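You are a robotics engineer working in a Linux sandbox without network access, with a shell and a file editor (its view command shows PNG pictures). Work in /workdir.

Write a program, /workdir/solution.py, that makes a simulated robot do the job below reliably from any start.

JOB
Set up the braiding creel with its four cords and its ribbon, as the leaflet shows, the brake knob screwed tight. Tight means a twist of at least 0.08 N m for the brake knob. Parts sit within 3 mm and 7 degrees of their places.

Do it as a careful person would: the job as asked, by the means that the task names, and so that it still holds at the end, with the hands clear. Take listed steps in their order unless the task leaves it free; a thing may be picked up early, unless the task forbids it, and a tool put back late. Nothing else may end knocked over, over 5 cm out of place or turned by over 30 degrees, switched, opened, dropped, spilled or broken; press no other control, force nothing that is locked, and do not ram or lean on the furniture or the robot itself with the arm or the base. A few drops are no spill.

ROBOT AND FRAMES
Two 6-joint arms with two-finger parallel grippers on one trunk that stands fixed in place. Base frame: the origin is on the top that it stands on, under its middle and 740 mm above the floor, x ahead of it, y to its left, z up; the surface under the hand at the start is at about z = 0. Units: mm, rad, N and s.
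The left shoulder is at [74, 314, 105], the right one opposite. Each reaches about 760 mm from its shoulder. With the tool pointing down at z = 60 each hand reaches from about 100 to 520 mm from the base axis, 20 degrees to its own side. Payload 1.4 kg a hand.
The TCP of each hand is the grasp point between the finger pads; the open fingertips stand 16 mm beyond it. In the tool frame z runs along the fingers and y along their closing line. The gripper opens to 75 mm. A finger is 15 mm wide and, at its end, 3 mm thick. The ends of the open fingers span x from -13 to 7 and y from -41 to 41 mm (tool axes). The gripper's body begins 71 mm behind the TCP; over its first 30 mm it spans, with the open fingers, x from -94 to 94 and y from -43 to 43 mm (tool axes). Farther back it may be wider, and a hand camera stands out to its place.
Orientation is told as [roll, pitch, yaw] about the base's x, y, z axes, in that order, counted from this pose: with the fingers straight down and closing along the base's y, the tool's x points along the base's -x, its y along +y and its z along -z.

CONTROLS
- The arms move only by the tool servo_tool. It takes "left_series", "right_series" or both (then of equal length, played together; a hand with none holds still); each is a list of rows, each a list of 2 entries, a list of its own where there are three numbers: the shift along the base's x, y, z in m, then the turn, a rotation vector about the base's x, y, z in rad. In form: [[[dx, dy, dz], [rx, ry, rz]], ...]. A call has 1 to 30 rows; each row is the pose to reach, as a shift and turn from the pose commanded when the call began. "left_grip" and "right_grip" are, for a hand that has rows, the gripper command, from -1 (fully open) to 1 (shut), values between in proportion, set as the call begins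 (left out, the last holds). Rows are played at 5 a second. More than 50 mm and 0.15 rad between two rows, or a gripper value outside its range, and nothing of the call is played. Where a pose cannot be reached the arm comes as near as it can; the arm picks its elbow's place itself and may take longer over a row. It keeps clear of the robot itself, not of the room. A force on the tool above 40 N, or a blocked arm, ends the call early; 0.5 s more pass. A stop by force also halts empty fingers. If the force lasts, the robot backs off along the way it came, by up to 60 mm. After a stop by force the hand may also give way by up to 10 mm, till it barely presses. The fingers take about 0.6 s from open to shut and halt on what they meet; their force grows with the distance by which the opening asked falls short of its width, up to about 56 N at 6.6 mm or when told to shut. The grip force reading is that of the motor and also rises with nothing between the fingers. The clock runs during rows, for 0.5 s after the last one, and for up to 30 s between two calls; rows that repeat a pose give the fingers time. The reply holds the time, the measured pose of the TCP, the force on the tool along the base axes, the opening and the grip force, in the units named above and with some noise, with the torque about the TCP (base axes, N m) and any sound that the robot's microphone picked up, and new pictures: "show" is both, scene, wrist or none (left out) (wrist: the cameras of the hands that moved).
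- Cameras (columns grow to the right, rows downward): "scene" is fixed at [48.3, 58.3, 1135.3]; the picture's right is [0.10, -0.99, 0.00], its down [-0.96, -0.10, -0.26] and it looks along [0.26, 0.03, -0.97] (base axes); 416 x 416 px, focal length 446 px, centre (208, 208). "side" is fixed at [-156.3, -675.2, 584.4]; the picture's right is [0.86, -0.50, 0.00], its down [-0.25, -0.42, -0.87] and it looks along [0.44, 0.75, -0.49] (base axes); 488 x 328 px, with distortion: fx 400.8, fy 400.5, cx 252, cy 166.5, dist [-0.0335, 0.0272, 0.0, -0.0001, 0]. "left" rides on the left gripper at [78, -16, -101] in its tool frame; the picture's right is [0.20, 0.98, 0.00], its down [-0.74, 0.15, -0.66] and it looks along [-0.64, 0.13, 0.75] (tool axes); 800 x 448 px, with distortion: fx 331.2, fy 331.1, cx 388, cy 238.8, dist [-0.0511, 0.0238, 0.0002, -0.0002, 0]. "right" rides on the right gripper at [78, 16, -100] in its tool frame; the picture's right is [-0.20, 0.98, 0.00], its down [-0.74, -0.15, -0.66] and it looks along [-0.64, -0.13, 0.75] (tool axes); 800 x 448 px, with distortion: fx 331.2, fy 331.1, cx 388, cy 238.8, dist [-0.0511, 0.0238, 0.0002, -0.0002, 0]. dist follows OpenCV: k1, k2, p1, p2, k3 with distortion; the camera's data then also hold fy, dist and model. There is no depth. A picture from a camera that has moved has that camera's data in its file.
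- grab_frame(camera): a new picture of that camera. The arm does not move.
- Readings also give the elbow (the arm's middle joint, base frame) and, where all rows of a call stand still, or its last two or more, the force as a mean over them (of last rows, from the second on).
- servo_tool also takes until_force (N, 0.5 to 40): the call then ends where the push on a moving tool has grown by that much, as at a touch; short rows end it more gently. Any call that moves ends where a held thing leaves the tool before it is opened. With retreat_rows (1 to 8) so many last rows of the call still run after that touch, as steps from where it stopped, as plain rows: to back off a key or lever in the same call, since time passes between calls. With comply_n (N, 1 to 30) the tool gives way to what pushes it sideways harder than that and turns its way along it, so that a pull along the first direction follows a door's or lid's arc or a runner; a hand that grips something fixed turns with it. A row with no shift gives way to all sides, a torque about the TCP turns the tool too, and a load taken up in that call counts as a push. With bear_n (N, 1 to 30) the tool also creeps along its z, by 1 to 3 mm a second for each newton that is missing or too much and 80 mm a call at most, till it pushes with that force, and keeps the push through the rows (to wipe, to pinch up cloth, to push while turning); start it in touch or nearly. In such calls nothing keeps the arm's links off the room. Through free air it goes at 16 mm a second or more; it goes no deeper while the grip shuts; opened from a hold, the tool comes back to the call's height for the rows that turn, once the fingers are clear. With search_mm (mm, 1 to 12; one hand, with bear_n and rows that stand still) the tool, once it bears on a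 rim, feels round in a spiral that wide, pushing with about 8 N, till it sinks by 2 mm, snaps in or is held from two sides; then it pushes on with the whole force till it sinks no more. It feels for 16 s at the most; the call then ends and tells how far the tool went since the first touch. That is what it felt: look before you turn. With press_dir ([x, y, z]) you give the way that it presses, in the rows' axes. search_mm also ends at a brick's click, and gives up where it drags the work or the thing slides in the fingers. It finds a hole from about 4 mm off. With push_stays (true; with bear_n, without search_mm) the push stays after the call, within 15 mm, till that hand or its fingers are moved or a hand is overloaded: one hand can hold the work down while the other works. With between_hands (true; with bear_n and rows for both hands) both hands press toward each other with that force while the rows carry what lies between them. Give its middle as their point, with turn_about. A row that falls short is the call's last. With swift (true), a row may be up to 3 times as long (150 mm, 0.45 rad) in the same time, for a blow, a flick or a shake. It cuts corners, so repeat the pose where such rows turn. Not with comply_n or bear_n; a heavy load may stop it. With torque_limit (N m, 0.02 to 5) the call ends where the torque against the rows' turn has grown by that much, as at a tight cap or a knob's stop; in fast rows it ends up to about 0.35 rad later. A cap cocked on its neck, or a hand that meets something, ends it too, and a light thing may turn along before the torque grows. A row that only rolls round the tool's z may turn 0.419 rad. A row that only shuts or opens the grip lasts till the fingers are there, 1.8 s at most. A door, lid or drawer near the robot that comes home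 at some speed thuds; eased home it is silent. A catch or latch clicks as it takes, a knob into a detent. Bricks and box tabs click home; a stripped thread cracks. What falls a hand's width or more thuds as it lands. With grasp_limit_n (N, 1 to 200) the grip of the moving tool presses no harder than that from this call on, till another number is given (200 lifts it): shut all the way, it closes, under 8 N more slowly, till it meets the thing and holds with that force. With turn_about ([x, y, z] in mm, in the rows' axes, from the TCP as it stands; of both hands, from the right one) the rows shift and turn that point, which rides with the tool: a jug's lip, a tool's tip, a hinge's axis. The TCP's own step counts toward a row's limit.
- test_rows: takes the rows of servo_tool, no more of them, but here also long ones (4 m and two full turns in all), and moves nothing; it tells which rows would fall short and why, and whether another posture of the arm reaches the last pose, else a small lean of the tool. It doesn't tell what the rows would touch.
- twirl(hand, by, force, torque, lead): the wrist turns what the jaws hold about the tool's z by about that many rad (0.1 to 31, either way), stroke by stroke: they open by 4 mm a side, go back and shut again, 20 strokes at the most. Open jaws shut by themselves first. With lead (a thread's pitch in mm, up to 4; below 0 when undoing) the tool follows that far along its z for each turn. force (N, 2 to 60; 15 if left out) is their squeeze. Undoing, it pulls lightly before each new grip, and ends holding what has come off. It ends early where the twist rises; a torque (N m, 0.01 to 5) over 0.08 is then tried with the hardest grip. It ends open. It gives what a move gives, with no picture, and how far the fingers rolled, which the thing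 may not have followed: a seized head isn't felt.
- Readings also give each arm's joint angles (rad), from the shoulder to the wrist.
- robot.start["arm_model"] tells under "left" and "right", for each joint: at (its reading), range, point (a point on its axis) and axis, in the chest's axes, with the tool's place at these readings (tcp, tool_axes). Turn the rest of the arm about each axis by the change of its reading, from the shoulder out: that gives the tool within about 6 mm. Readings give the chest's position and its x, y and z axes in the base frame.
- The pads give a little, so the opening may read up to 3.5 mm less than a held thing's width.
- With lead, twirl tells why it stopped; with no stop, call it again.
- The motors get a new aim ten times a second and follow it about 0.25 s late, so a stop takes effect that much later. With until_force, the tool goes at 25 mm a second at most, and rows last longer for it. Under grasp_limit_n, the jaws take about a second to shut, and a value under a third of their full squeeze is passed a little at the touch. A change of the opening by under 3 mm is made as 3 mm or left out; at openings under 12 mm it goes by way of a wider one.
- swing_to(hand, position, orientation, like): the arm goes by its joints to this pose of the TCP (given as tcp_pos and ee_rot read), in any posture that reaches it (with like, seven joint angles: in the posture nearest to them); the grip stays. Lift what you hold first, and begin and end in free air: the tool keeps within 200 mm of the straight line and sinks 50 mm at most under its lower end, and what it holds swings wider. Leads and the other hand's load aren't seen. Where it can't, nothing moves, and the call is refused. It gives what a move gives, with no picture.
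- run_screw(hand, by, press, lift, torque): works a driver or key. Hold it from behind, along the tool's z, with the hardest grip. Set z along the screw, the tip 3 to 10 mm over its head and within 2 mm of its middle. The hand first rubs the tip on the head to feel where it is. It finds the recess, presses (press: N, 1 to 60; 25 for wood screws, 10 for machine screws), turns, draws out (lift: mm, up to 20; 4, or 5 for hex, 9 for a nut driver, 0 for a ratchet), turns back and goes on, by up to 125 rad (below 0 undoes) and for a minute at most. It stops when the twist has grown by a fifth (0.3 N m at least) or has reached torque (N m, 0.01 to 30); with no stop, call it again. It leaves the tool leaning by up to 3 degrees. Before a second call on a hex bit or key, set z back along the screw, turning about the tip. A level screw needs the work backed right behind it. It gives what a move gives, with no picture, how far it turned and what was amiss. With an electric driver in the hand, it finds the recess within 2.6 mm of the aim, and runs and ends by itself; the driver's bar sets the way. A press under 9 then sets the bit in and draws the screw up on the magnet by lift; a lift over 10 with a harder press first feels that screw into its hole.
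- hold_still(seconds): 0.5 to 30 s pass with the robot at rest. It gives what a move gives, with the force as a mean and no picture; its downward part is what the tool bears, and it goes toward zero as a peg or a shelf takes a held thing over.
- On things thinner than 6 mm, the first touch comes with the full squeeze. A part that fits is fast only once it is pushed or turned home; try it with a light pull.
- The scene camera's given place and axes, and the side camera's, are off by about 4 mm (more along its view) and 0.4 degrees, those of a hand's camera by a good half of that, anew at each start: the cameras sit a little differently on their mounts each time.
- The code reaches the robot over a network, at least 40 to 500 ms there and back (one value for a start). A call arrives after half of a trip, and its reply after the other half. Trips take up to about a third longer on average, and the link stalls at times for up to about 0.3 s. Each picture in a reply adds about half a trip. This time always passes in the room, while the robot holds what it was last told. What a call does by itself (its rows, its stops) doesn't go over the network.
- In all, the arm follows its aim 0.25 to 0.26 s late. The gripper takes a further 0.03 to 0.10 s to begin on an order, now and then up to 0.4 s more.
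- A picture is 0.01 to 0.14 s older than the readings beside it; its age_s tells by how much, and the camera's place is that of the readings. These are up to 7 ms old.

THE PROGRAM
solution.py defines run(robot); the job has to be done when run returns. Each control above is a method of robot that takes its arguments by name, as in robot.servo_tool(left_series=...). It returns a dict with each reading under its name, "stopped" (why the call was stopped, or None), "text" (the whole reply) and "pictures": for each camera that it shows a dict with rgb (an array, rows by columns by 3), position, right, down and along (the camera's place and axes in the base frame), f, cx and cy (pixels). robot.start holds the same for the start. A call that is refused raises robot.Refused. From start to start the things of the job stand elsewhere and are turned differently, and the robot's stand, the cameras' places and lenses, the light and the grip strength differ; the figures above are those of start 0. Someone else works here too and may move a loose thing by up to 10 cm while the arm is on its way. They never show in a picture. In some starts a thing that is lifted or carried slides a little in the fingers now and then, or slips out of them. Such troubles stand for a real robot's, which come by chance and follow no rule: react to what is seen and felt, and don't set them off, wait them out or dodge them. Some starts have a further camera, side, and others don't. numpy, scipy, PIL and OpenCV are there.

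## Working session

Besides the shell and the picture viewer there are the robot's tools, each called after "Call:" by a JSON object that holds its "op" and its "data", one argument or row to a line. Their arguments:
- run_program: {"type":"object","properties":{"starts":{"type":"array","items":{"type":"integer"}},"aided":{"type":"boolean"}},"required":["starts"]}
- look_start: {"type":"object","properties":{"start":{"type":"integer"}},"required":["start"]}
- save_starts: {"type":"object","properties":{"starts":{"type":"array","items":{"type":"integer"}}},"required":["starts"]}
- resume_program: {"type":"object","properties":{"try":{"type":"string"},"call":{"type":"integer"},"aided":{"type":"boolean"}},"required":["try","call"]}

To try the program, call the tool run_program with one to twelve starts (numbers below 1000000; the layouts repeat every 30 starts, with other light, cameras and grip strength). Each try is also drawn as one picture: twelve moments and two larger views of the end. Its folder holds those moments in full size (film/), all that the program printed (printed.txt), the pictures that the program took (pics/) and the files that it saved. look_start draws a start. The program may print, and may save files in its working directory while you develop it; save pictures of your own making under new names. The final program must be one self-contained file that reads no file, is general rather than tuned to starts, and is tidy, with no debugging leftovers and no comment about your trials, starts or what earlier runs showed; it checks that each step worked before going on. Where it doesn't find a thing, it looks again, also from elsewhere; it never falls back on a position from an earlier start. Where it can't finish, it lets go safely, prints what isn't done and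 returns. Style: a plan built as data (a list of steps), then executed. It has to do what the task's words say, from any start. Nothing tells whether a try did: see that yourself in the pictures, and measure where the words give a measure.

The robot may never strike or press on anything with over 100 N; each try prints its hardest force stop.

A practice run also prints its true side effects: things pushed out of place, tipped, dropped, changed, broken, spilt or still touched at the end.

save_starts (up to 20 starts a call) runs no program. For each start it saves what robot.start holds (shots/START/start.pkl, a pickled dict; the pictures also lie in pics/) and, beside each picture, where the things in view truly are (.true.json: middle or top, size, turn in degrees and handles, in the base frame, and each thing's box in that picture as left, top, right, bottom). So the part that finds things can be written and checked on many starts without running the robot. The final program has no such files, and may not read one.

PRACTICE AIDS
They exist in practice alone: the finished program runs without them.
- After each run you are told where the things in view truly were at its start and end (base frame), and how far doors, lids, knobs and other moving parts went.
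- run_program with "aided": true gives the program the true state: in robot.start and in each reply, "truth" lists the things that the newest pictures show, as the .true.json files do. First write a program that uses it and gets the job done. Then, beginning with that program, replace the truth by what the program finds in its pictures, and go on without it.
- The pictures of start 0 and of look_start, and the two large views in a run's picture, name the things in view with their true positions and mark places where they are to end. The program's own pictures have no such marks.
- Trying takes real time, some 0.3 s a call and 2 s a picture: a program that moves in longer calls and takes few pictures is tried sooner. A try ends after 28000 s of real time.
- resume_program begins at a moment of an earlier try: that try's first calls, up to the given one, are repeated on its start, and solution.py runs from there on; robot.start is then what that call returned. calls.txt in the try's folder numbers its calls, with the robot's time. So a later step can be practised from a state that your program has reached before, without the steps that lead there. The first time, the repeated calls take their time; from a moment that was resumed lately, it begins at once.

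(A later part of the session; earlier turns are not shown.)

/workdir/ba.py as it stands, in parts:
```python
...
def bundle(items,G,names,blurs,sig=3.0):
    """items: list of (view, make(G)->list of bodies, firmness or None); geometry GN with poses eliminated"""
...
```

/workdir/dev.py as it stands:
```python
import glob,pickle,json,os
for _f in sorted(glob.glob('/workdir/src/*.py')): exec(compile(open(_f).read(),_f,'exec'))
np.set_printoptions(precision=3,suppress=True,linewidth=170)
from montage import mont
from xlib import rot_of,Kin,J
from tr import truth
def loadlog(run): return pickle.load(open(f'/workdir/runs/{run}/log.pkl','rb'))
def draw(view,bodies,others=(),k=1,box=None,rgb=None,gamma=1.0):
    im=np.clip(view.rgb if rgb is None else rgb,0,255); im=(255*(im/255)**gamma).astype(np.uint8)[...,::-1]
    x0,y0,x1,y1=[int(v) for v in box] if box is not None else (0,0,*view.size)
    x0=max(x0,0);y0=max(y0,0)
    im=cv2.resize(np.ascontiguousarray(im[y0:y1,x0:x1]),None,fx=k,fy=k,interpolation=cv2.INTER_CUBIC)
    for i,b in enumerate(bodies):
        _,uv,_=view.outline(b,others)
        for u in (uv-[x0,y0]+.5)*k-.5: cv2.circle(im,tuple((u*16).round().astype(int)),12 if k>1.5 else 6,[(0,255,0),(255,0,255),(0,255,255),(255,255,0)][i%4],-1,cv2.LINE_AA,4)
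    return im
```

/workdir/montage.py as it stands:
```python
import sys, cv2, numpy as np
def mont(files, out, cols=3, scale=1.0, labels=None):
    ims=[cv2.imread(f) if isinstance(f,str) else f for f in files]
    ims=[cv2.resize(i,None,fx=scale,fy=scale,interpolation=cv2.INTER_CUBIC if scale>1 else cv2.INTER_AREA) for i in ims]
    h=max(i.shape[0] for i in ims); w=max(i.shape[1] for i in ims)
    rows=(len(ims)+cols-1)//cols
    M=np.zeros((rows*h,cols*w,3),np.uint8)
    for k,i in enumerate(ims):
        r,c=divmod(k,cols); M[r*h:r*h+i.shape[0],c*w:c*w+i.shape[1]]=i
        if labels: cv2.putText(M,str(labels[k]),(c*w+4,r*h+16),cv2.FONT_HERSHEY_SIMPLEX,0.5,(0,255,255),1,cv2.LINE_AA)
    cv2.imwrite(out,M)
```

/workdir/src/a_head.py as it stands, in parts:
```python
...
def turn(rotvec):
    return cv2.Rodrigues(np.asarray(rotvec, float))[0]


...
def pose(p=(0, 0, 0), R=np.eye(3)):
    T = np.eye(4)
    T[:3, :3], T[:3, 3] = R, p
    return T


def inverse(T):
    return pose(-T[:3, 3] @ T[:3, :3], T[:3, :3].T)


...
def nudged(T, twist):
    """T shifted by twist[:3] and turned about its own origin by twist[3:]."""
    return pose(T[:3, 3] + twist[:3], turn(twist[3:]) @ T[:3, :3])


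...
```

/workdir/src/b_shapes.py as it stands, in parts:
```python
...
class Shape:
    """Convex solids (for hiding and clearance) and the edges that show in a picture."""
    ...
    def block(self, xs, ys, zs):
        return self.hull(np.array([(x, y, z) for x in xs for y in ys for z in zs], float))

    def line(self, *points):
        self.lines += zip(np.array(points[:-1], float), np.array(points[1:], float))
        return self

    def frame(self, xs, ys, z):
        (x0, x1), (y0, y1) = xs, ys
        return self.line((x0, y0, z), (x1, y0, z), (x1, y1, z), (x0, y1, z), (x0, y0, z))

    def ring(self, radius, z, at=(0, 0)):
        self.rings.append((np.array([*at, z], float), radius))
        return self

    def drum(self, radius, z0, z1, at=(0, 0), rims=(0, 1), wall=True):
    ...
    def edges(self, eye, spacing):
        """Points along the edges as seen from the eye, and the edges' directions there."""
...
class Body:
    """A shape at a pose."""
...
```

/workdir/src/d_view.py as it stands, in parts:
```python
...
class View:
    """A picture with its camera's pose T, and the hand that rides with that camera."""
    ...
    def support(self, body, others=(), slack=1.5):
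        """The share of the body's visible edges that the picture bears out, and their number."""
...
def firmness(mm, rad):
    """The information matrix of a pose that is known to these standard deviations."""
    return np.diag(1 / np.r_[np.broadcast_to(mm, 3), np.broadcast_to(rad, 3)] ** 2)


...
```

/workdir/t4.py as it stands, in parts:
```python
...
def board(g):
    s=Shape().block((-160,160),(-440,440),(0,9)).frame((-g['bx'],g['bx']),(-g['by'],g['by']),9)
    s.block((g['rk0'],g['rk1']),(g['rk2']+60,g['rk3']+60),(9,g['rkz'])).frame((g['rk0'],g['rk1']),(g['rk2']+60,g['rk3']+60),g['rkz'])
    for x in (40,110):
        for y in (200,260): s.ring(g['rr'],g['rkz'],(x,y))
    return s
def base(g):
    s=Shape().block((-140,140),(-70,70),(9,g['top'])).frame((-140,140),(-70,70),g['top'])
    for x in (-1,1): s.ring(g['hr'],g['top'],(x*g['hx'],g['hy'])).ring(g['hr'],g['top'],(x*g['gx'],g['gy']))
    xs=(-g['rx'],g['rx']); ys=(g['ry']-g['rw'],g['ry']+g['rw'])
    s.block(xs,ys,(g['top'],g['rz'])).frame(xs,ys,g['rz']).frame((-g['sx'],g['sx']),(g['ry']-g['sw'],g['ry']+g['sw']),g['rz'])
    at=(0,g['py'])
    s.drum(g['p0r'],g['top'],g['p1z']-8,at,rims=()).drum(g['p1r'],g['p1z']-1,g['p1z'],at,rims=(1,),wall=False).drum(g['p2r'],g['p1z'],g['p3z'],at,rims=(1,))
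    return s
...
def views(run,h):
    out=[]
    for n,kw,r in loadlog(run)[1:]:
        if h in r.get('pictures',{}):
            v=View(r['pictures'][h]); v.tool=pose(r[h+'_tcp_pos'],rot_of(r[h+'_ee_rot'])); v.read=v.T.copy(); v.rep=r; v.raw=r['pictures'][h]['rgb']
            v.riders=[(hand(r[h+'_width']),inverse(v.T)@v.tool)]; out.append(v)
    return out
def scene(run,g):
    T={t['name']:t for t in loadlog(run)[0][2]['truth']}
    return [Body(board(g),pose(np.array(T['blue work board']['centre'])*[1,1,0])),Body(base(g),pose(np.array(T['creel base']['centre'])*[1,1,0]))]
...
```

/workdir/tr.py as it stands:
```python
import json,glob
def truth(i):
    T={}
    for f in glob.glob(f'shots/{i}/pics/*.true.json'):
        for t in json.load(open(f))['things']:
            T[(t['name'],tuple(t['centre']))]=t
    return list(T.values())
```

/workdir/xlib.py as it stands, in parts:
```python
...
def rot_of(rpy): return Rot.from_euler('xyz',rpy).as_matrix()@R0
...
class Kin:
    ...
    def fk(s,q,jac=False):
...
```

View /workdir/v/a.png

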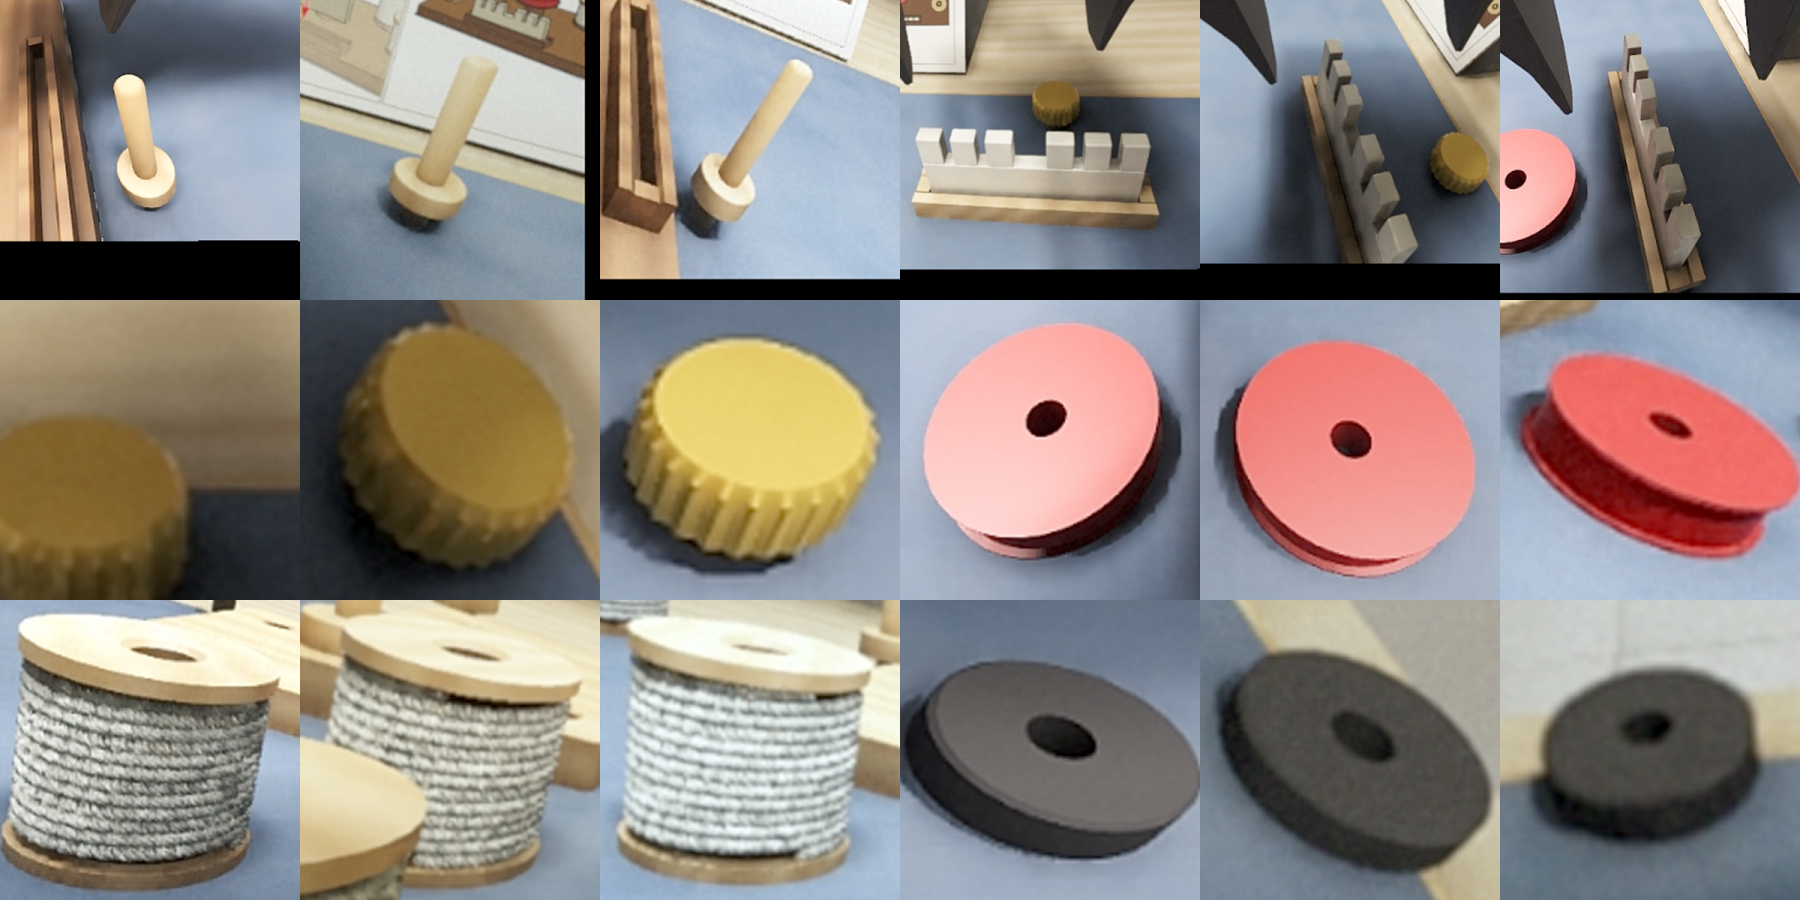

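```bash
cd /workdir; cat > t7.py <<'E'
from t4 import *; from ba import bundle
import t4
g,cal=pickle.load(open('cal.pkl','rb'))
g.update(top=33,hx=112,hy=-12,gx=66,gy=40,py=15,ry=-52,rx=61.5,rw=10.3,rz=47,sx=56.5,sw=5.5,p1r=18,p1z=73,p2r=4,p3z=112,
 s_r=5.5,s_c0=16,s_c1=24,s_top=83,s_pin=4.8,s_cr=12,b_r=22,b_h=6.7,b_f=3,b_w=20,b_top=50,r_r=28,r_h=5,r_top=18,r_f=1.5,d_r=19,d_h=5.5,d_top=11,d_0=3,k_r=15.5,k_t=14,k_top=21,k_0=7,k_1=19,
 c_z=36,c_top=54,c_a=43,c_b=34,c_c=23.5,c_d=15.5,c_e=8,c_w=4,c_l=55,h_x=10,h_y=61,h_z=20)
def spindle(g): return Shape().drum(g['s_pin'],0,g['s_c0'],rims=()).drum(g['s_cr'],g['s_c0'],g['s_c1']).drum(g['s_r'],g['s_c1'],g['s_top'])
def bobbin(g): return Shape().drum(g['b_r'],0,g['b_f'],wall=False).drum(g['b_w'],g['b_f'],g['b_top']-g['b_f'],rims=()).drum(g['b_r'],g['b_top']-g['b_f'],g['b_top'],wall=False).ring(g['b_h'],g['b_top'])
def ribbon(g): return Shape().drum(g['r_r'],0,g['r_f'],rims=(0,),wall=False).drum(24,1.5,16.5,rims=(),wall=False).drum(g['r_r'],g['r_top']-1.5,g['r_top'],rims=(1,),wall=False).ring(g['r_h'],g['r_top'])
def disc(g): return Shape().drum(g['d_r'],g['d_0'],g['d_top']).ring(g['d_h'],g['d_top'])
def knob(g): return Shape().drum(g['k_r'],g['k_0'],g['k_1'],rims=(0,)).drum(g['k_t'],g['k_1'],g['k_top'],rims=(1,),wall=False)
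def comb(g):
    w=g['c_w'];l=g['c_l']
    s=Shape().block((-l,l),(-w,w),(0,g['c_z']))
    for sg in (-1,1):
        for y in (-w,w): s.line((sg*l,y,12),(sg*l,y,g['c_top']))
        for a,b in ((g['c_a'],l),(g['c_c']+0,g['c_b']+2),(g['c_e'],g['c_d']+2)):
            xs=sorted((sg*a,sg*b)); s.block(xs,(-w,w),(g['c_z'],g['c_top'])).frame(xs,(-w,w),g['c_top'])
    for y in (-w,w): s.line((-l,y,g['c_z']),(l,y,g['c_z']))
    return s
def holder(g): return Shape().block((-g['h_y'],g['h_y']),(-g['h_x'],g['h_x']),(0,g['h_z']-9)).frame((-g['h_y'],g['h_y']),(-g['h_x'],g['h_x']),g['h_z']-9)
MK={'creel spindle':spindle,'cord bobbin':bobbin,'ribbon bobbin':ribbon,'brake disc':disc,'brake knob':knob,'guide comb':comb}
items=[];items0=[];sets=[]
for run,h,L in cal:
    V=views(run,h); T=loadlog(run)[0][2]['truth']; S=scene(run,g)
    def mk0(g,S=S): return [Body(board(g),S[0].T),Body(base(g),S[1].T)]
    def mk(g,T=T):
        sh={n:f(g) for n,f in MK.items()}
        P=lambda t:pose([*t['centre'][:2],t['foot_top_z'][0]],turn([0,0,np.radians(t['yaw'])]))
        return [Body(sh[t['name']],P(t)) for t in T if t['name'] in MK]+[Body(holder(g),P(t)) for t in T if t['name']=='guide comb']
    for v,l in zip(V,L):
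        v.T=l[0]
        if l[4][1][0]>.6: items.append((v,mk,firmness(1e-3,1e-6))); items0.append((v,mk0,firmness(3,.015)))
    sets.append((V,mk,mk0))
if __name__=='__main__':
    g=bundle(items0,g,['rx','rw','rz','sx','sw','p3z'],[1.5]*3+[.8]*5)
    items=items[::2]
    g=bundle(items,g,[k for k in g if k[1]=='_'],[3]*2+[2]*3+[1.2]*4+[.8]*3)
    print({k:round(float(v),1) for k,v in g.items() if k[1]=='_' or k in ['rx','rw','rz','sx','sw','p3z']})
    pickle.dump(g,open('g.pkl','wb'))
    ims=[]
    for (V,mk,mk0),i,box in ((sets[3],5,(200,0,600,280)),(sets[1],-3,(200,0,600,280)),(sets[2],11,(400,0,800,280)),(sets[5],-2,(200,0,600,280))):
        B=mk(g)+mk0(g); ims.append(draw(V[i],B,B,2.2,box,V[i].raw,.7))
    mont(ims,'v/a.png',2)
E
time python3 t7.py
```

```text
{'rx': 61.4, 'rw': 10.5, 'rz': 47.3, 'sx': 55.0, 'sw': 5.7, 'p3z': 111.9, 's_r': 4.9, 's_c0': 16.2, 's_c1': 25.8, 's_top': 83.6, 's_pin': 5.3, 's_cr': 11.9, 'b_r': 22.1, 'b_h': 5.7, 'b_f': 0.0, 'b_w': 21.4, 'b_top': 49.7, 'r_r': 28.4, 'r_h': 4.9, 'r_top': 17.1, 'r_f': 1.5, 'd_r': 19.3, 'd_h': 4.9, 'd_top': 9.7, 'd_0': 0.4, 'k_r': 15.8, 'k_t': 15.9, 'k_top': 18.2, 'k_0': 6.6, 'k_1': 19.0, 'c_z': 35.1, 'c_top': 53.8, 'c_a': 43.2, 'c_b': 36.1, 'c_c': 23.1, 'c_d': 14.6, 'c_e': 8.1, 'c_w': 3.7, 'c_l': 56.3, 'h_x': 11.7, 'h_y': 64.8, 'h_z': 23.3}
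real	0m56.496s
user	0m56.910s
sys	0m1.132s
```

View /workdir/v/a.png

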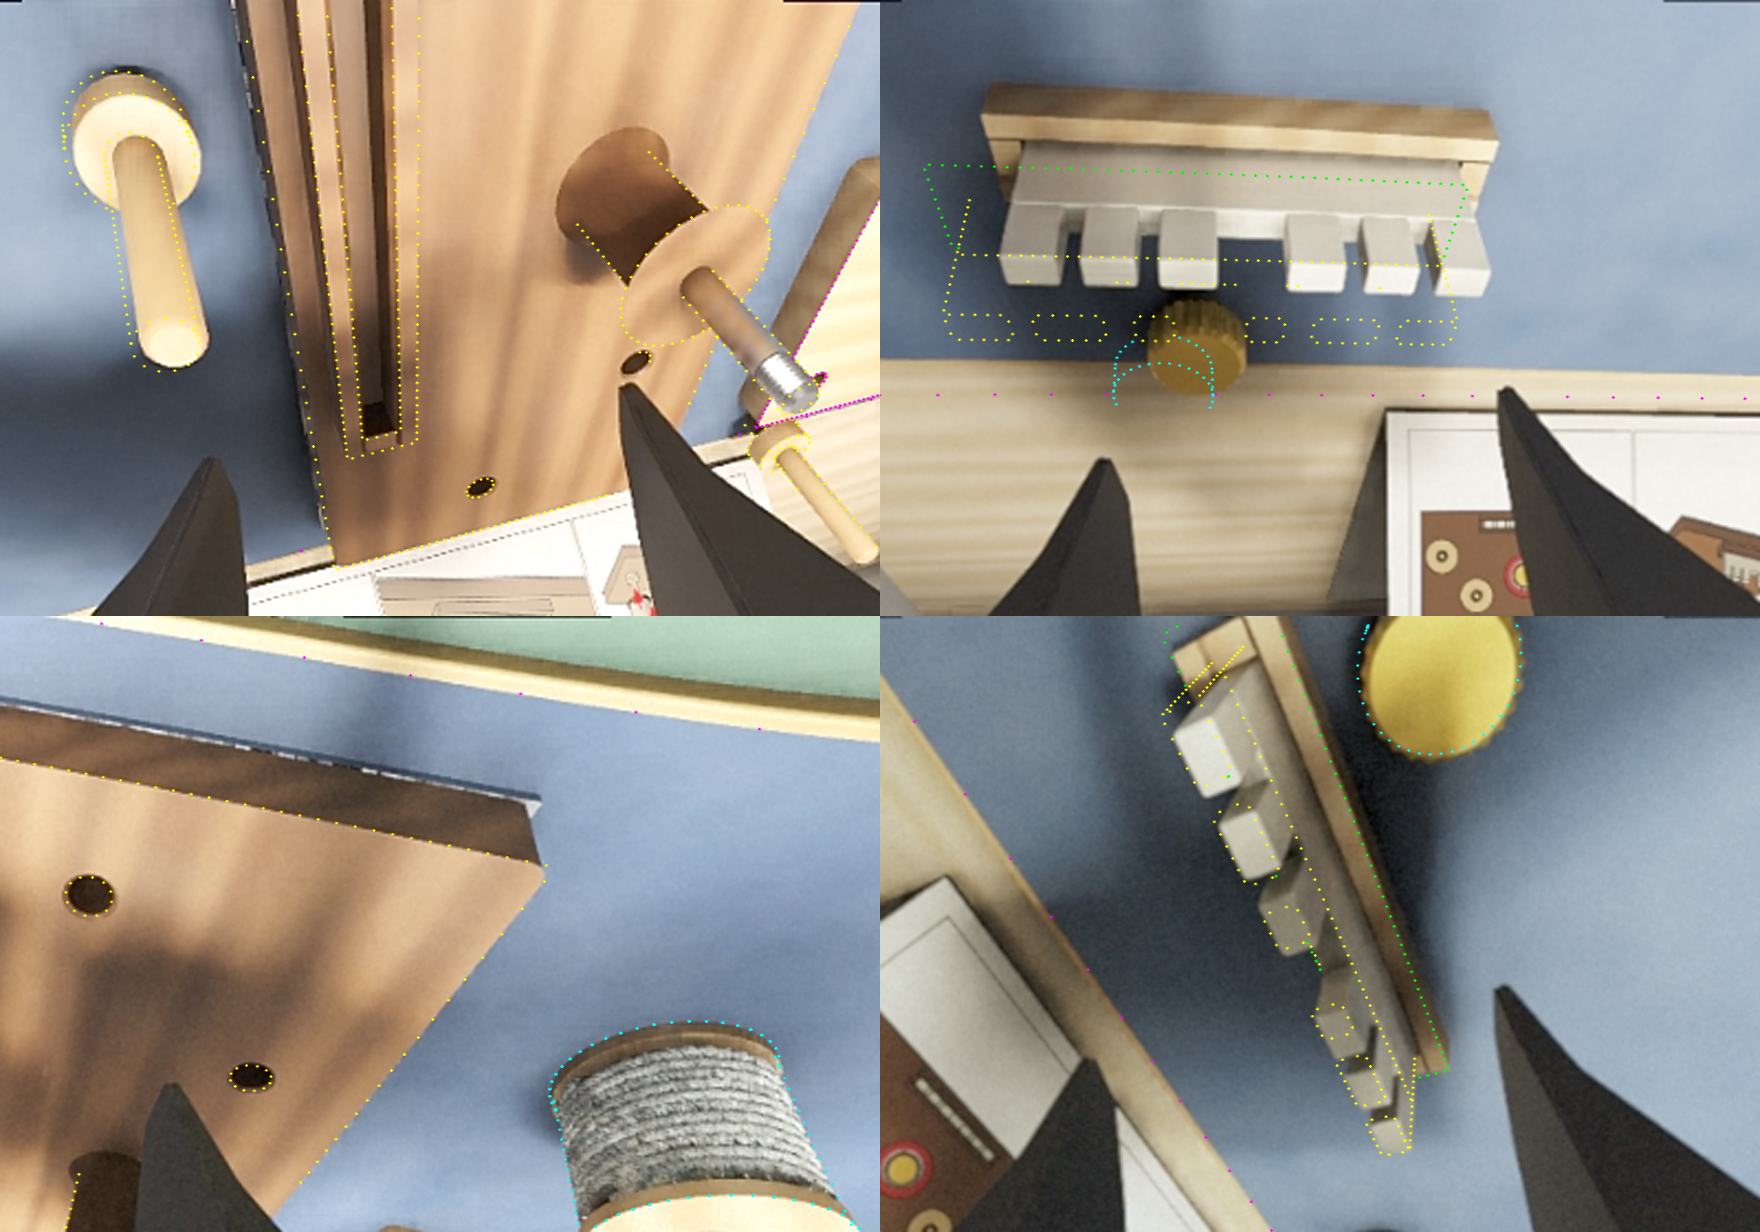

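```bash
cd /workdir; cat > t8.py <<'E'
from t4 import *
from scipy.optimize import least_squares as ls
_,cal=pickle.load(open('cal.pkl','rb')); g=pickle.load(open('g.pkl','rb'))
if not os.path.exists('cal2.pkl'):
    out=[]
    for run,h,L in cal:
        V=views(run,h); B=scene(run,g); D=[]
        for v,l in zip(V,L):
            v.T=l[0]; cov=fit([(v,b) for b in B],{v:firmness(8,.04)},B,(3,2,1.2,.8,.6))[v]
            s=v.support(B[1],B)
            D.append((v.T,v.read,v.tool,np.array(v.rep[h+'_joint angles'])[J],v.rep['qc'],cov,s))
        out.append((run,h,D))
    pickle.dump(out,open('cal2.pkl','wb'))
for run,h,D in pickle.load(open('cal2.pkl','rb')):
    k=Kin(loadlog(run)[0][2],h)
    D=[d for d in D if d[6][0]>.62 and d[6][1]>100]
    Js=[];E=[];W=[];Q=[]
    for T,read,tool,q,qc,cov,s in D:
        p,R,Jm=k.fk(q,True); Jm=Jm.copy(); Jm[:3]+=np.cross(Jm[3:].T,read[:3,3]-p).T
        Js.append(Jm);E.append(gap(T,read)); W.append(np.linalg.cholesky(np.linalg.inv(cov+np.diag([.3,.3,.3,.001,.001,.001])**2)).T); Q.append((q,qc,R))
    def design(Jm,q,qc,R,mode):
        M=np.zeros((6,6));M[:3,:3]=R;M[3:,3:]=R
        A=[Jm,M];sg=[[.03]*6,[2.5]*3+[.005]*3]
        if 'g' in mode:
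            A.append(Jm*(-Jm[2]/300)); sg.append([.02]*6)
        if 'b' in mode:
            A.append(Jm*np.clip((qc-q)/np.array([.005,.014,.012,.012,.012,.012]),-1,1)); sg.append([.005]*6)
        if 's' in mode: A.append(Jm*(q-np.array([0,.5,1.3,1.2,1.57,0])));sg.append([.02]*6)
        if 'o' in mode: A.append(np.eye(6));sg.append([3]*3+[.005]*3)
        return np.hstack(A),np.concatenate(sg)
    print(run,h,len(D))
    for mode in ('','g','gb','gbs','gbo'):
        As=[design(Jm,*q,mode) for Jm,q in zip(Js,Q)]; sg=As[0][1]
        A=np.vstack([w@a[0] for w,a in zip(W,As)]); b=np.concatenate([w@e for w,e in zip(W,E)])
        x=np.linalg.solve(A.T@A+np.diag(1/sg**2),A.T@b)
        res=np.array([e-a[0]@x for e,a in zip(E,As)])
        print('  %4s'%mode,'chi %.2f'%np.sqrt(np.mean((A@x-b)**2)),(res.std(0)*[1,1,1,1e3,1e3,1e3]).round(1),end=' ')
        print((x*np.where(sg<1,1e3,1)).round(0).astype(int) if mode in('gb','gbs') else '')
E
python3 t8.py
```

```text
007_start0 left 19
       chi 8.70 [ 4.2  2.3  5.  14.2 14.1  9.4] 
     g chi 8.15 [ 4.1  2.5  4.4 10.6 13.9  9.3] 
    gb chi 7.86 [ 3.9  2.1  4.2  9.5 13.2  9.5] [  4  63 -50  17  25 -32   5   1  -2  -3  -5   0   0 -21  34 -34  73   9  -4   4   2   4   2   3]
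   gbs chi 7.44 [ 3.7  1.6  3.8  9.1 13.3  9.9] [  13   98  -80   17   21  -35    7    0   -2   -1   15    1    0  -51   65    7  131   16   -1    3    1    1    3    1  -27   39   14   35 -108    4]
   gbo chi 6.66 [ 3.4  2.2  3.2 11.9 11.5 10.9] 
007_start0 right 7
       chi 5.46 [2.2 2.  3.5 3.6 3.2 4.4] 
     g chi 4.42 [1.8 2.3 2.2 3.5 3.6 2.1] 
    gb chi 4.28 [1.6 2.1 2.4 3.9 4.7 1.4] [  49 -127  201 -218   25   66    4    2  -17   -3  -30    1    0   34   22  -35  -43   30   -1    0   -3   -2    4   -1]
   gbs chi 3.84 [1.1 1.9 2.5 3.9 5.5 1.7] [  34 -101  158 -239   22   64    3    2  -15   -2  -19    0    0    1   73 -106  -18   -5   -1   -1   -1    0    3    0   15    5  -55  -27   -5   -5]
   gbo chi 1.66 [0.8 0.8 0.6 0.9 1.6 0.9] 
007_start12 left 18
       chi 4.34 [2.2 0.8 2.2 4.5 6.5 4.5] 
     g chi 4.20 [2.1 0.7 2.1 4.7 6.8 3.6] 
    gb chi 4.04 [2.2 0.7 2.  4.8 6.4 3.4] [-11   0  15  -9 -15  16   3   0   0  -3   0   0   0   6  -2   6  32  39  -2  -1   0   2   3   1]
   gbs chi 3.95 [2.1 0.7 2.  4.7 6.3 3.3] [ -5   2  11  -4 -15  16   3   0   1  -2   3   0   0   4  -3  15  39  52  -2  -1  -1   1   4   0 -10   8   5   4 -45   4]
   gbo chi 3.56 [1.9 0.6 1.8 4.4 5.5 4.4] 
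007_start12 right 8
       chi 2.66 [1.1 0.8 1.5 2.2 2.1 3.8] 
     g chi 2.41 [0.8 0.9 1.2 1.6 1.9 3.4] 
    gb chi 1.61 [0.4 0.5 1.  2.  1.4 1.8] [ 0 -9  1 13 20  9 -2 -1  3 -6  7  1  0 16  6  1  4 16 -4 -2 -2  0 -6 -1]
   gbs chi 1.36 [0.4 0.5 0.9 1.4 1.6 1.9] [  5 -13  -7  17  20   8  -2  -1   4  -6   8   1   0  18  12  12   5  15  -4  -2  -1  -1  -5  -1  -5 -10 -19  30  -6   0]
   gbo chi 1.38 [0.3 0.4 1.  1.3 1.2 1.7] 
007_start11 left 19
       chi 5.09 [1.7 2.2 2.4 5.8 4.9 4.1] 
     g chi 4.01 [1.8 2.2 1.4 6.1 6.  3.5] 
    gb chi 3.86 [1.8 2.1 1.4 5.5 5.6 3.1] [ 24 -79  94 -58  28  37   0   1   1   4  11  -3   0  30 -56  71  19  57  -1  -1  -1  -2  -5   0]
   gbs chi 3.60 [1.7 2.  1.3 4.6 5.3 3.7] [ 18 -29  31 -41  26  36   1   1   6   3   5  -3   0 -15   9  17   7  59  -1  -2  -2   0  -5   0  10  48  -2 -23 -49   0]
   gbo chi 2.11 [1.3 0.8 0.9 2.4 3.4 2.3] 
007_start11 right 8
       chi 4.01 [2.5 1.6 2.4 3.5 4.3 3. ] 
     g chi 3.76 [2.3 1.5 2.2 4.3 2.5 3.1] 
    gb chi 2.91 [1.8 0.9 1.8 3.8 2.8 2.3] [ 11  23  49 -10  28  21  -4  -2  -2  12   0   1   0 -15 -49  26  -7  39  -3  -5  -5  -3  -8   1]
   gbs chi 2.63 [1.6 0.7 1.7 3.1 3.  2.6] [ 15  45   9   5  28  21  -4  -2   4  12   2   1   0 -43 -17  14  -2  -1  -3  -6  -4  -3  -8   3  -4  14 -39 -11  -5  -9]
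   gbo chi 1.77 [1.2 0.5 0.9 2.3 2.7 2.3] 
```

```bash
cd /workdir; cat > t9.py <<'E'
from t4 import *
for run,h,D in pickle.load(open('cal2.pkl','rb')):
    if (run,h) not in (('007_start0','left'),('007_start11','left'),('007_start0','right')): continue
    print(run,h)
    for T,read,tool,q,qc,cov,s in D:
        true=T@inverse(read)@tool; e=gap(true,tool)
        print('q',q.round(2),'dp',e[:3].round(1),'dw',(e[3:]*1e3).round(0),'tool dw',(tool[:3,:3].T@e[3:]*1e3).round(0),'s %.2f %d'%s,'sd',np.sqrt(np.diag(cov))[:3].max().round(1))
E
python3 t9.py
```

```text
007_start0 left
q [ 0.4   0.31  1.14  1.43  1.56 -0.  ] dp [-0.7  4.8 -3.4] dw [ 57.  12. -24.] tool dw [-40.  33.  35.] s 0.79 298 sd 0.3
q [0.47 0.25 1.32 1.47 1.56 0.  ] dp [ 1.4  6.8 -2.8] dw [ 57.   8. -26.] tool dw [-44.  33.  31.] s 0.87 346 sd 0.3
q [0.42 0.23 1.36 1.47 1.56 0.38] dp [-0.3  4.5 -4. ] dw [ 58.   8. -33.] tool dw [-55.  12.  37.] s 0.84 318 sd 0.3
q [0.35 0.31 1.27 1.37 1.56 0.39] dp [-1.1  3.8 -4.6] dw [ 60.  11. -28.] tool dw [-55.  11.  37.] s 0.78 310 sd 0.3
q [0.3  0.39 1.16 1.24 1.56 0.39] dp [-2.1  2.9 -5. ] dw [ 59.  18. -23.] tool dw [-51.  17.  38.] s 0.85 172 sd 0.3
q [0.5  0.14 1.58 1.14 1.56 0.01] dp [ 0.9  7.2 -5.1] dw [ 61.   7. -18.] tool dw [-43.  35.  31.] s 0.88 361 sd 0.2
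q [ 0.54  0.3   1.29  1.34  1.58 -0.79] dp [  8.7   4.7 -16.2] dw [ 16.  68. -60.] tool dw [71. 23. 54.] s 0.65 355 sd 0.4
q [0.33 0.24 1.41 1.32 1.56 1.36] dp [-2.3  3.3 -6. ] dw [ 59.  15. -31.] tool dw [-42. -37.  39.] s 0.83 393 sd 0.2
q [0.42 0.15 1.57 1.42 1.56 1.75] dp [ 0.2  5.5 -5. ] dw [ 53.   6. -35.] tool dw [-19. -51.  34.] s 0.79 395 sd 0.3
q [ 0.67  0.26  1.44  1.44  1.56 -0.98] dp [10.4  6.3 -7.1] dw [ 38.  59. -63.] tool dw [63. 33. 63.] s 0.65 370 sd 0.4
q [0.53 0.19 1.61 1.36 1.56 0.51] dp [ 3.8  6.6 -5. ] dw [ 61.   2. -36.] tool dw [-62.   3.  35.] s 0.70 336 sd 0.3
q [ 0.53 -0.21  2.13  0.84  1.54  0.52] dp [ 0.6  7.5 -7.7] dw [ 65.  -0. -18.] tool dw [-56.   7.  37.] s 0.87 405 sd 0.2
q [ 0.41 -0.42  2.17  0.71  1.52  0.43] dp [  1.    5.4 -10.2] dw [62.  9. -5.] tool dw [-49.  17.  35.] s 0.89 352 sd 0.2
q [0.54 0.31 1.35 1.17 1.56 0.01] dp [ 1.4  7.2 -4.8] dw [ 60.   1. -17.] tool dw [-43.  32.  32.] s 0.79 332 sd 0.2
q [ 0.64  0.29  1.43  1.15  1.59 -0.89] dp [  3.3   7.  -15.6] dw [  7.  25. -32.] tool dw [30.  1. 29.] s 0.75 289 sd 0.4
q [0.35 0.17 1.15 1.34 1.56 0.34] dp [-1.2  3.  -6.7] dw [ 61.  17. -18.] tool dw [-48.  23.  39.] s 0.85 144 sd 0.5
q [ 0.22  0.09  1.34  1.5   1.57 -0.42] dp [-0.4  3.2 -1.8] dw [ 48.  25. -28.] tool dw [-17.  46.  36.] s 0.89 264 sd 0.4
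q [ 0.4   0.32  1.14  1.45  1.57 -0.  ] dp [ 0.1  5.9 -3.3] dw [ 58.  12. -24.] tool dw [-42.  34.  34.] s 0.84 308 sd 0.3
q [ 0.45 -0.58  2.52  0.51  1.52  0.32] dp [  2.    8.2 -10.1] dw [63.  7. -1.] tool dw [-50.  22.  33.] s 0.80 356 sd 0.2
007_start0 right
q [ 0.76  0.54  0.96  1.26  1.57 -0.01] dp [-13.6  17.8   5.6] dw [ 82. -77. -20.] tool dw [   2. -112.   21.] s 0.79 332 sd 0.4
q [ 0.85  0.7   0.7   1.25  1.56 -0.  ] dp [-15.1  16.1   5.5] dw [ 87. -68. -23.] tool dw [   5. -111.   22.] s 0.76 281 sd 0.4
q [0.95 0.66 0.81 1.27 1.56 0.53] dp [-15.4  20.4   3.8] dw [ 91. -61. -23.] tool dw [-51. -98.  21.] s 0.85 314 sd 0.4
q [ 0.94  0.83  0.62  1.29  1.58 -0.63] dp [-18.2  17.2   4.5] dw [ 91. -57. -21.] tool dw [ 64. -85.  23.] s 0.84 433 sd 0.2
q [0.82 0.76 0.82 1.13 1.55 0.73] dp [-15.6  17.9   5.2] dw [ 81. -75. -18.] tool dw [-69. -87.  14.] s 0.76 369 sd 0.3
q [1.04 0.74 0.74 1.2  1.54 0.73] dp [-21.6  19.7   5.1] dw [ 94. -52. -19.] tool dw [-67. -84.  16.] s 0.84 321 sd 0.3
q [ 0.72  0.44  1.02  1.28  1.58 -0.44] dp [-13.1  17.7   8.9] dw [ 82. -78. -20.] tool dw [  46. -103.   24.] s 0.85 328 sd 0.4
q [ 0.3   0.56  1.11  1.25  1.58 -0.01] dp [-12.1  14.8  -6.5] dw [  61. -120.  -17.] tool dw [ -17. -133.   23.] s 0.77 52 sd 2.0
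q [ 0.4   0.48  1.31  1.17  1.58 -1.09] dp [-4.7  6.4  6. ] dw [  55. -106.  -28.] tool dw [103. -59.  31.] s 0.92 20 sd 2.2
q [0.2  0.43 1.4  1.14 1.56 1.38] dp [-11.5  24.7  -1.5] dw [-20. -74.   6.] tool dw [-62. -45. -12.] s 0.00 0 sd 5.2
007_start11 left
q [ 0.52  0.43  0.98  1.48  1.56 -0.01] dp [-2.1 -5.6  2.2] dw [-20. -59.  16.] tool dw [-17. -61. -12.] s 0.87 278 sd 0.3
q [ 0.61  0.36  1.18  1.5   1.57 -0.01] dp [-0.5 -5.4 -0.3] dw [-20. -58.  19.] tool dw [-20. -59. -17.] s 0.89 347 sd 0.3
q [0.56 0.34 1.21 1.5  1.57 0.38] dp [-1.1 -5.7 -1.1] dw [-17. -63.  15.] tool dw [  4. -66. -12.] s 0.82 344 sd 0.3
q [0.48 0.41 1.13 1.42 1.57 0.39] dp [-1.3 -4.   0.5] dw [-14. -65.  16.] tool dw [  6. -67. -12.] s 0.78 318 sd 0.3
q [0.41 0.49 1.02 1.3  1.57 0.4 ] dp [-1.6 -3.   3.1] dw [-14. -59.  16.] tool dw [  9. -61. -11.] s 0.85 150 sd 0.3
q [0.62 0.25 1.45 1.16 1.56 0.01] dp [-1.  -4.9  1.4] dw [-22. -57.  23.] tool dw [-20. -60. -18.] s 0.85 358 sd 0.2
q [ 0.65  0.4   1.15  1.38  1.58 -0.8 ] dp [-2.  -5.6  2.7] dw [-20. -55.  23.] tool dw [-55. -23. -20.] s 0.83 296 sd 0.3
q [0.45 0.34 1.28 1.34 1.56 1.37] dp [-2.7 -3.4  2.3] dw [-13. -66.  14.] tool dw [ 60. -32. -10.] s 0.82 400 sd 0.3
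q [0.56 0.27 1.43 1.44 1.56 1.76] dp [-2.3 -3.8  1.3] dw [-19. -67.  17.] tool dw [ 69.  -6. -16.] s 0.83 398 sd 0.3
q [ 0.78  0.38  1.26  1.49  1.56 -0.98] dp [-1.7 -9.  -0.2] dw [-12. -56.  23.] tool dw [-57.  -1. -23.] s 0.86 347 sd 0.3
q [0.67 0.31 1.46 1.39 1.56 0.52] dp [ 2.9 -6.9 -2.5] dw [-15. -47.  22.] tool dw [  8. -49. -22.] s 0.66 394 sd 0.3
q [ 0.67 -0.08  2.02  0.82  1.54  0.52] dp [-1.8 -4.   2.6] dw [-25. -59.  22.] tool dw [ 10. -66. -12.] s 0.87 387 sd 0.2
q [ 0.57 -0.31  2.1   0.67  1.53  0.44] dp [-3.1 -3.4  5.8] dw [-26. -55.  18.] tool dw [ 11. -63.  -6.] s 0.88 347 sd 0.3
q [0.65 0.45 1.16 1.22 1.56 0.01] dp [-0.7 -4.8  1.2] dw [-23. -55.  23.] tool dw [-21. -58. -17.] s 0.78 300 sd 0.2
q [ 0.74  0.41  1.27  1.19  1.59 -0.9 ] dp [-1.8 -6.4  3.2] dw [-22. -47.  23.] tool dw [-52. -14. -19.] s 0.91 262 sd 0.4
q [0.48 0.26 1.05 1.35 1.55 0.35] dp [-2.6 -5.   5.4] dw [-19. -54.  15.] tool dw [  6. -58.  -8.] s 0.90 110 sd 0.6
q [ 0.39  0.14  1.28  1.52  1.57 -0.42] dp [-0.5 -4.4  3.6] dw [-15. -57.  17.] tool dw [-34. -49. -15.] s 0.88 307 sd 0.4
q [ 0.52  0.42  0.99  1.49  1.57 -0.02] dp [-1.1 -3.5  1.9] dw [-17. -60.  20.] tool dw [-20. -60. -16.] s 0.87 286 sd 0.3
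q [ 0.62 -0.44  2.45  0.44  1.52  0.32] dp [-2.3 -1.8  6.3] dw [-28. -53.  21.] tool dw [  1. -63.  -8.] s 0.82 357 sd 0.2
```

```bash
cd /workdir; cat > t8.py <<'E'
from t4 import *
g=pickle.load(open('g.pkl','rb'))
def design(Jm,q,qc,R,mode):
    M=np.zeros((6,6));M[:3,:3]=R;M[3:,3:]=R
    A=[Jm,M];sg=[[.04]*6,[2.5]*3+[.005]*3]
    if 'g' in mode: A.append(Jm*(-Jm[2]/300)); sg.append([.02]*6)
    if 'b' in mode: A.append(Jm*np.clip((qc-q)/np.array([.005,.014,.012,.012,.012,.012]),-1,1)); sg.append([.005]*6)
    if 's' in mode: A.append(Jm*(q-np.array([0,.5,1.3,1.2,1.57,0])));sg.append([.02]*6)
    if 'o' in mode: A.append(np.eye(6));sg.append([3]*3+[.005]*3)
    return np.hstack(A),np.concatenate(sg)
def solve(k,D,mode):
    As=[];E=[];W=[]
    for T,read,tool,q,qc,cov,s in D:
        p,R,Jm=k.fk(q,True); Jm=Jm.copy(); Jm[:3]+=np.cross(Jm[3:].T,read[:3,3]-p).T
        A,sg=design(Jm,q,qc,R,mode); As.append(A);E.append(gap(T,read)); W.append(np.linalg.cholesky(np.linalg.inv(cov+np.diag([.3,.3,.3,.001,.001,.001])**2)).T*(s[0]>.7))
    w=np.ones(len(D))
    for it in range(30):
        A=np.vstack([u*w_@a for u,w_,a in zip(w,W,As)]); b=np.concatenate([u*w_@e for u,w_,e in zip(w,W,E)])
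        x=np.linalg.solve(A.T@A+np.diag(1/sg**2),A.T@b)
        res=np.array([e-a@x for e,a in zip(E,As)]); chi=np.array([np.sqrt(np.mean((w_@r)**2)) for w_,r in zip(W,res)]); w=1/np.sqrt(1+(chi/2)**2)
    return x,sg,res,chi,[nudged(d[1],a@x) for d,a in zip(D,As)]
out=[]
for run,h,D in pickle.load(open('cal2.pkl','rb')):
    k=Kin(loadlog(run)[0][2],h); V=views(run,h); B=scene(run,g)
    for rep in range(2):
        pred=solve(k,D,'g')[4]; D2=[]
        for v,d,T in zip(V,D,pred):
            v.T=T; cov=fit([(v,b) for b in B],{v:firmness(5,.02)},B,(4,3,2,1.2,.8,.6))[v]; D2.append((v.T,*d[1:5],cov,v.support(B[1],B)))
        D=D2
    out.append((run,h,D)); D=[d for d in D if d[6][1]>100]
    print(run,h,len(D),np.round([d[6][0] for d in D],2))
    for mode in ('','g','b','gb','gbs','gbo'):
        x,sg,res,chi,_=solve(k,D,mode)
        print('  %4s'%mode,'chi %.2f'%np.sqrt(np.mean(chi**2)),(res.std(0)*[1,1,1,1e3,1e3,1e3]).round(1),end=' ')
        print((x*np.where(sg<1,1e3,1)).round(0).astype(int) if mode in('gb','') else '')
pickle.dump(out,open('cal2.pkl','wb'))
E
python3 t8.py
```

```text
007_start0 left 19 [0.79 0.87 0.84 0.78 0.85 0.88 0.86 0.83 0.79 0.87 0.7  0.87 0.89 0.79 0.86 0.85 0.89 0.84 0.8 ]
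       chi 3.52 [1.3 1.1 2.  3.6 2.9 2.9] [ 10  24  -8  17  49 -25   1   0  -3   5   2   0]
     g chi 2.85 [1.2 1.1 1.4 3.5 4.2 2.5] 
     b chi 3.01 [1.2 0.7 1.9 3.2 2.7 2.6] 
    gb chi 2.55 [1.1 0.8 1.5 3.3 3.9 2.5] [ 11  38 -26  23  51 -24   1   0  -1   5   1   0   0 -15  18  -4  -3  12  -5  -1   0   0  -2   0]
   gbs chi 2.12 [1.  0.6 0.9 3.4 4.  2.8] 
   gbo chi 1.35 [0.7 0.7 0.9 2.5 2.1 1.7] 
007_start0 right 7 [0.79 0.77 0.85 0.84 0.49 0.84 0.85]
       chi 5.67 [4.4 2.3 5.3 5.1 5.3 8.9] [  49  -63  106 -136   22   65    8    0    0   -3  -15    1]
     g chi 4.62 [3.8 2.4 3.7 5.5 6.5 7.7] 
     b chi 4.88 [4.3 2.7 5.8 4.2 5.9 4.4] 
    gb chi 3.80 [4.7 2.2 3.9 7.3 9.4 4.2] [  52 -101   95 -140   26   69    9    0   -1   -5  -12    2    0   29   25    9   -1   34   -5   -3   -2   -5    3   -2]
   gbs chi 3.49 [4.3 2.3 4.  5.5 8.2 3.5] 
   gbo chi 1.73 [2.8 1.8 3.2 2.7 6.9 4.2] 
007_start12 left 19 [0.88 0.88 0.8  0.81 0.82 0.88 0.87 0.84 0.84 0.87 0.69 0.91 0.91 0.74 0.89 0.85 0.88 0.89 0.83]
       chi 2.00 [1.2 0.9 0.6 3.4 2.5 3.4] [ -9  -8  19 -10  -6  17   2  -1   0   0   5   0]
     g chi 1.75 [1.2 0.8 0.5 3.4 2.3 2.6] 
     b chi 1.52 [1.2 0.7 0.6 3.1 2.5 2.6] 
    gb chi 1.39 [1.2 0.7 0.5 3.1 2.3 2.3] [ -7 -12  29  -8  -4  19   1   0   0   1   6   0   0   4 -11  14  -2  19  -3  -1  -1   0  -2   0]
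   gbs chi 1.32 [1.2 0.7 0.5 3.  2.2 2. ] 
   gbo chi 1.17 [1.1 0.6 0.6 2.2 2.3 1.9] 
007_start12 right 8 [0.79 0.79 0.81 0.82 0.8  0.74 0.87 0.84]
       chi 2.45 [1.  0.9 1.1 2.3 1.6 3.2] [ 0 15  9 14 15  8 -3 -1  0 -3 -3  1]
     g chi 2.15 [0.8 0.9 0.8 1.7 1.7 2.6] 
     b chi 1.78 [0.7 0.5 0.9 2.8 1.6 1.4] 
    gb chi 1.35 [0.2 0.5 0.6 1.9 1.3 1.2] [ 0 -8  0 14 18  7 -3 -1  2 -5  5  1  0 15 10 -5  4  4 -3 -2 -1  0 -3 -3]
   gbs chi 0.96 [0.3 0.4 0.5 1.3 0.9 1.4] 
   gbo chi 1.04 [0.2 0.3 0.6 1.3 1.2 1.1] 
007_start11 left 19 [0.87 0.89 0.82 0.78 0.85 0.85 0.83 0.82 0.83 0.86 0.67 0.87 0.88 0.78 0.91 0.9  0.88 0.87 0.82]
       chi 5.05 [1.9 2.2 2.8 5.3 5.1 3.9] [ 24 -53  53 -58  27  37   0   2   4   3   0  -1]
     g chi 3.70 [1.9 2.2 1.7 5.8 5.2 3.4] 
     b chi 4.59 [1.9 2.2 2.6 5.  5.  3.4] 
    gb chi 3.49 [1.9 2.2 1.7 5.3 5.  2.9] [ 25 -82  89 -57  30  38   0   2   3   5   9  -1   0  26 -47  55   8  44  -2   0  -1  -1  -6   0]
   gbs chi 3.08 [2.  2.  1.3 4.5 5.4 4.2] 
   gbo chi 1.48 [1.5 0.9 0.9 2.9 3.3 2.5] 
007_start11 right 8 [0.8  0.81 0.78 0.78 0.8  0.73 0.87 0.84]
       chi 2.15 [1.  0.6 0.7 1.7 1.  3.5] [ 9  6  0 14 35 19 -4  0  0  0 -7  0]
     g chi 1.92 [0.9 0.7 0.6 1.3 1.  3. ] 
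     b chi 1.29 [0.7 0.5 0.5 1.7 1.6 1.4] 
    gb chi 1.13 [0.5 0.4 0.6 1.3 1.3 1.4] [ 8 -7 -5 12 37 18 -3  0  2 -1  0  0  0  7  9  6  4  9 -4 -1 -1  0 -3 -2]
   gbs chi 1.09 [0.4 0.4 0.6 1.2 1.1 1.6] 
   gbo chi 0.91 [0.3 0.3 0.5 1.1 1.3 1.4] 
```

```bash
cd /workdir
cat > t10.py <<'E'
from dev import *; from ba import bundle
G=dict(ax=6.,az=14.,at=2.,bx=-8.5,bz=15.,cx=-26.,dx=5.,dt=7.5,dz=-12.,ex=5.,et=23.,fx=-45.,ix=6.,it=1.)
def fingers(g,w):
    s=Shape()
    for sd in (-1,1):
        P=lambda x,y,z:(x,sd*(w/2+y),z)
        s.line(P(g['ax'],g['at'],g['az']),P(g['dx'],g['dt'],g['dz'])).line(P(g['dx'],g['dt'],g['dz']-3),P(g['ex'],g['et'],-50))
        s.line(P(g['ax'],0,g['az']),P(g['bx'],0,g['bz']),P(g['cx'],0,-12),P(g['fx'],0,-35))
        s.line(P(g['ax'],0,g['az']),P(g['ax'],g['at'],g['az']))
    return s
items=[];VV=[]
def add(r,h,firm):
    v=View(r['pictures'][h]); v.raw=r['pictures'][h]['rgb']; tool=pose(r[h+'_tcp_pos'],rot_of(r[h+'_ee_rot'])); v.T=inverse(tool)@v.T; v.T0=v.T; v.h=h
    v.mk=MK.setdefault(round(r[h+'_width']),lambda g,w=r[h+'_width']:[Body(fingers(g,w),np.eye(4))]); VV.append(v)
MK={}
for i in range(30):
    st=pickle.load(open(f'shots/{i}/start.pkl','rb'))
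    for h in ('left','right'): add(st,h,None)
for h in ('left','right'):
    M=[v.T0 for v in VV if v.h==h]; m=nudged(M[0],np.mean([gap(T,M[0]) for T in M],0)); print(h,m.round(4))
    for v in VV:
        if v.h==h: v.T0=v.T=m
g=G
for rep in range(4):
    for v in VV:
        v.T=v.T0; B=v.mk(g); fit([(v,B[0])],{v:firmness(2.5,.004)},B,(8,5,3,2,1))
    e=np.array([gap(v.T,v.T0) for v in VV]); print(e[::2].mean(0),e[1::2].mean(0),e.std(0),np.mean([v.support(v.mk(g)[0])[0] for v in VV]))
    m=e.mean(0)
    for v in VV: v.T=nudged(v.T,-m*[1,0,1,0,0,0])
    g=dict(g)
    for k in g:
        if k[1]=='x': g[k]-=m[0]
        if k[1]=='z': g[k]-=m[2]
    g=bundle([(v,v.mk,firmness(.01,1e-5)) for v in VV],g,[k for k in g if k[0]!='i'],[2,1.5,1,1],sig=.3)
    print({k:round(float(x),1) for k,x in g.items()})
mont([draw(VV[i],VV[i].mk(g),(),2,(180,150,600,380),VV[i].raw,.6) for i in (0,1,8,13)],'v/a.png',2)
E
python3 t10.py
```

```text
left [[   0.203   -0.739   -0.643   78.329]
 [   0.979    0.153    0.133  -16.279]
 [   0.      -0.657    0.754 -101.283]
 [   0.       0.       0.       1.   ]]
right [[  -0.203   -0.739   -0.643   78.053]
 [   0.979   -0.153   -0.134   16.078]
 [   0.      -0.657    0.754 -101.299]
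 [   0.       0.       0.       1.   ]]
[-1.86   0.103  0.197 -0.001  0.005 -0.002] [-1.775  0.099 -0.054  0.001  0.005  0.002] [2.017 1.169 1.862 0.002 0.001 0.002] 0.8919099165455588
{'ax': 6.8, 'az': 14.4, 'at': 2.4, 'bx': -5.2, 'bz': 14.6, 'cx': -25.4, 'dx': 7.6, 'dt': 5.8, 'dz': -8.1, 'ex': 7.2, 'et': 22.2, 'fx': -40.9, 'ix': 7.8, 'it': 1.0}
[ 0.078  0.138  0.394 -0.     0.002 -0.003] [0.183 0.062 0.158 0.    0.003 0.003] [2.    1.177 1.891 0.002 0.001 0.003] 0.9459412809860913
{'ax': 6.6, 'az': 14.2, 'at': 2.4, 'bx': -5.3, 'bz': 14.5, 'cx': -25.4, 'dx': 7.7, 'dt': 5.6, 'dz': -8.6, 'ex': 7.8, 'et': 21.3, 'fx': -40.5, 'ix': 7.7, 'it': 1.0}
[ 0.026  0.246  0.242  0.001  0.001 -0.003] [ 0.141 -0.046  0.012 -0.001  0.001  0.003] [1.981 1.175 1.889 0.002 0.001 0.003] 0.9600501646436214
{'ax': 6.5, 'az': 14.1, 'at': 2.4, 'bx': -5.4, 'bz': 14.5, 'cx': -25.4, 'dx': 7.8, 'dt': 5.5, 'dz': -9.0, 'ex': 8.3, 'et': 20.7, 'fx': -40.4, 'ix': 7.6, 'it': 1.0}
[-0.02   0.346  0.183  0.002  0.    -0.003] [ 0.1   -0.146 -0.052 -0.002  0.001  0.004] [1.968 1.184 1.89  0.003 0.001 0.004] 0.9653640331801474
{'ax': 6.4, 'az': 14.1, 'at': 2.4, 'bx': -5.5, 'bz': 14.4, 'cx': -25.5, 'dx': 7.9, 'dt': 5.4, 'dz': -9.2, 'ex': 8.7, 'et': 20.2, 'fx': -40.3, 'ix': 7.6, 'it': 1.0}
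```

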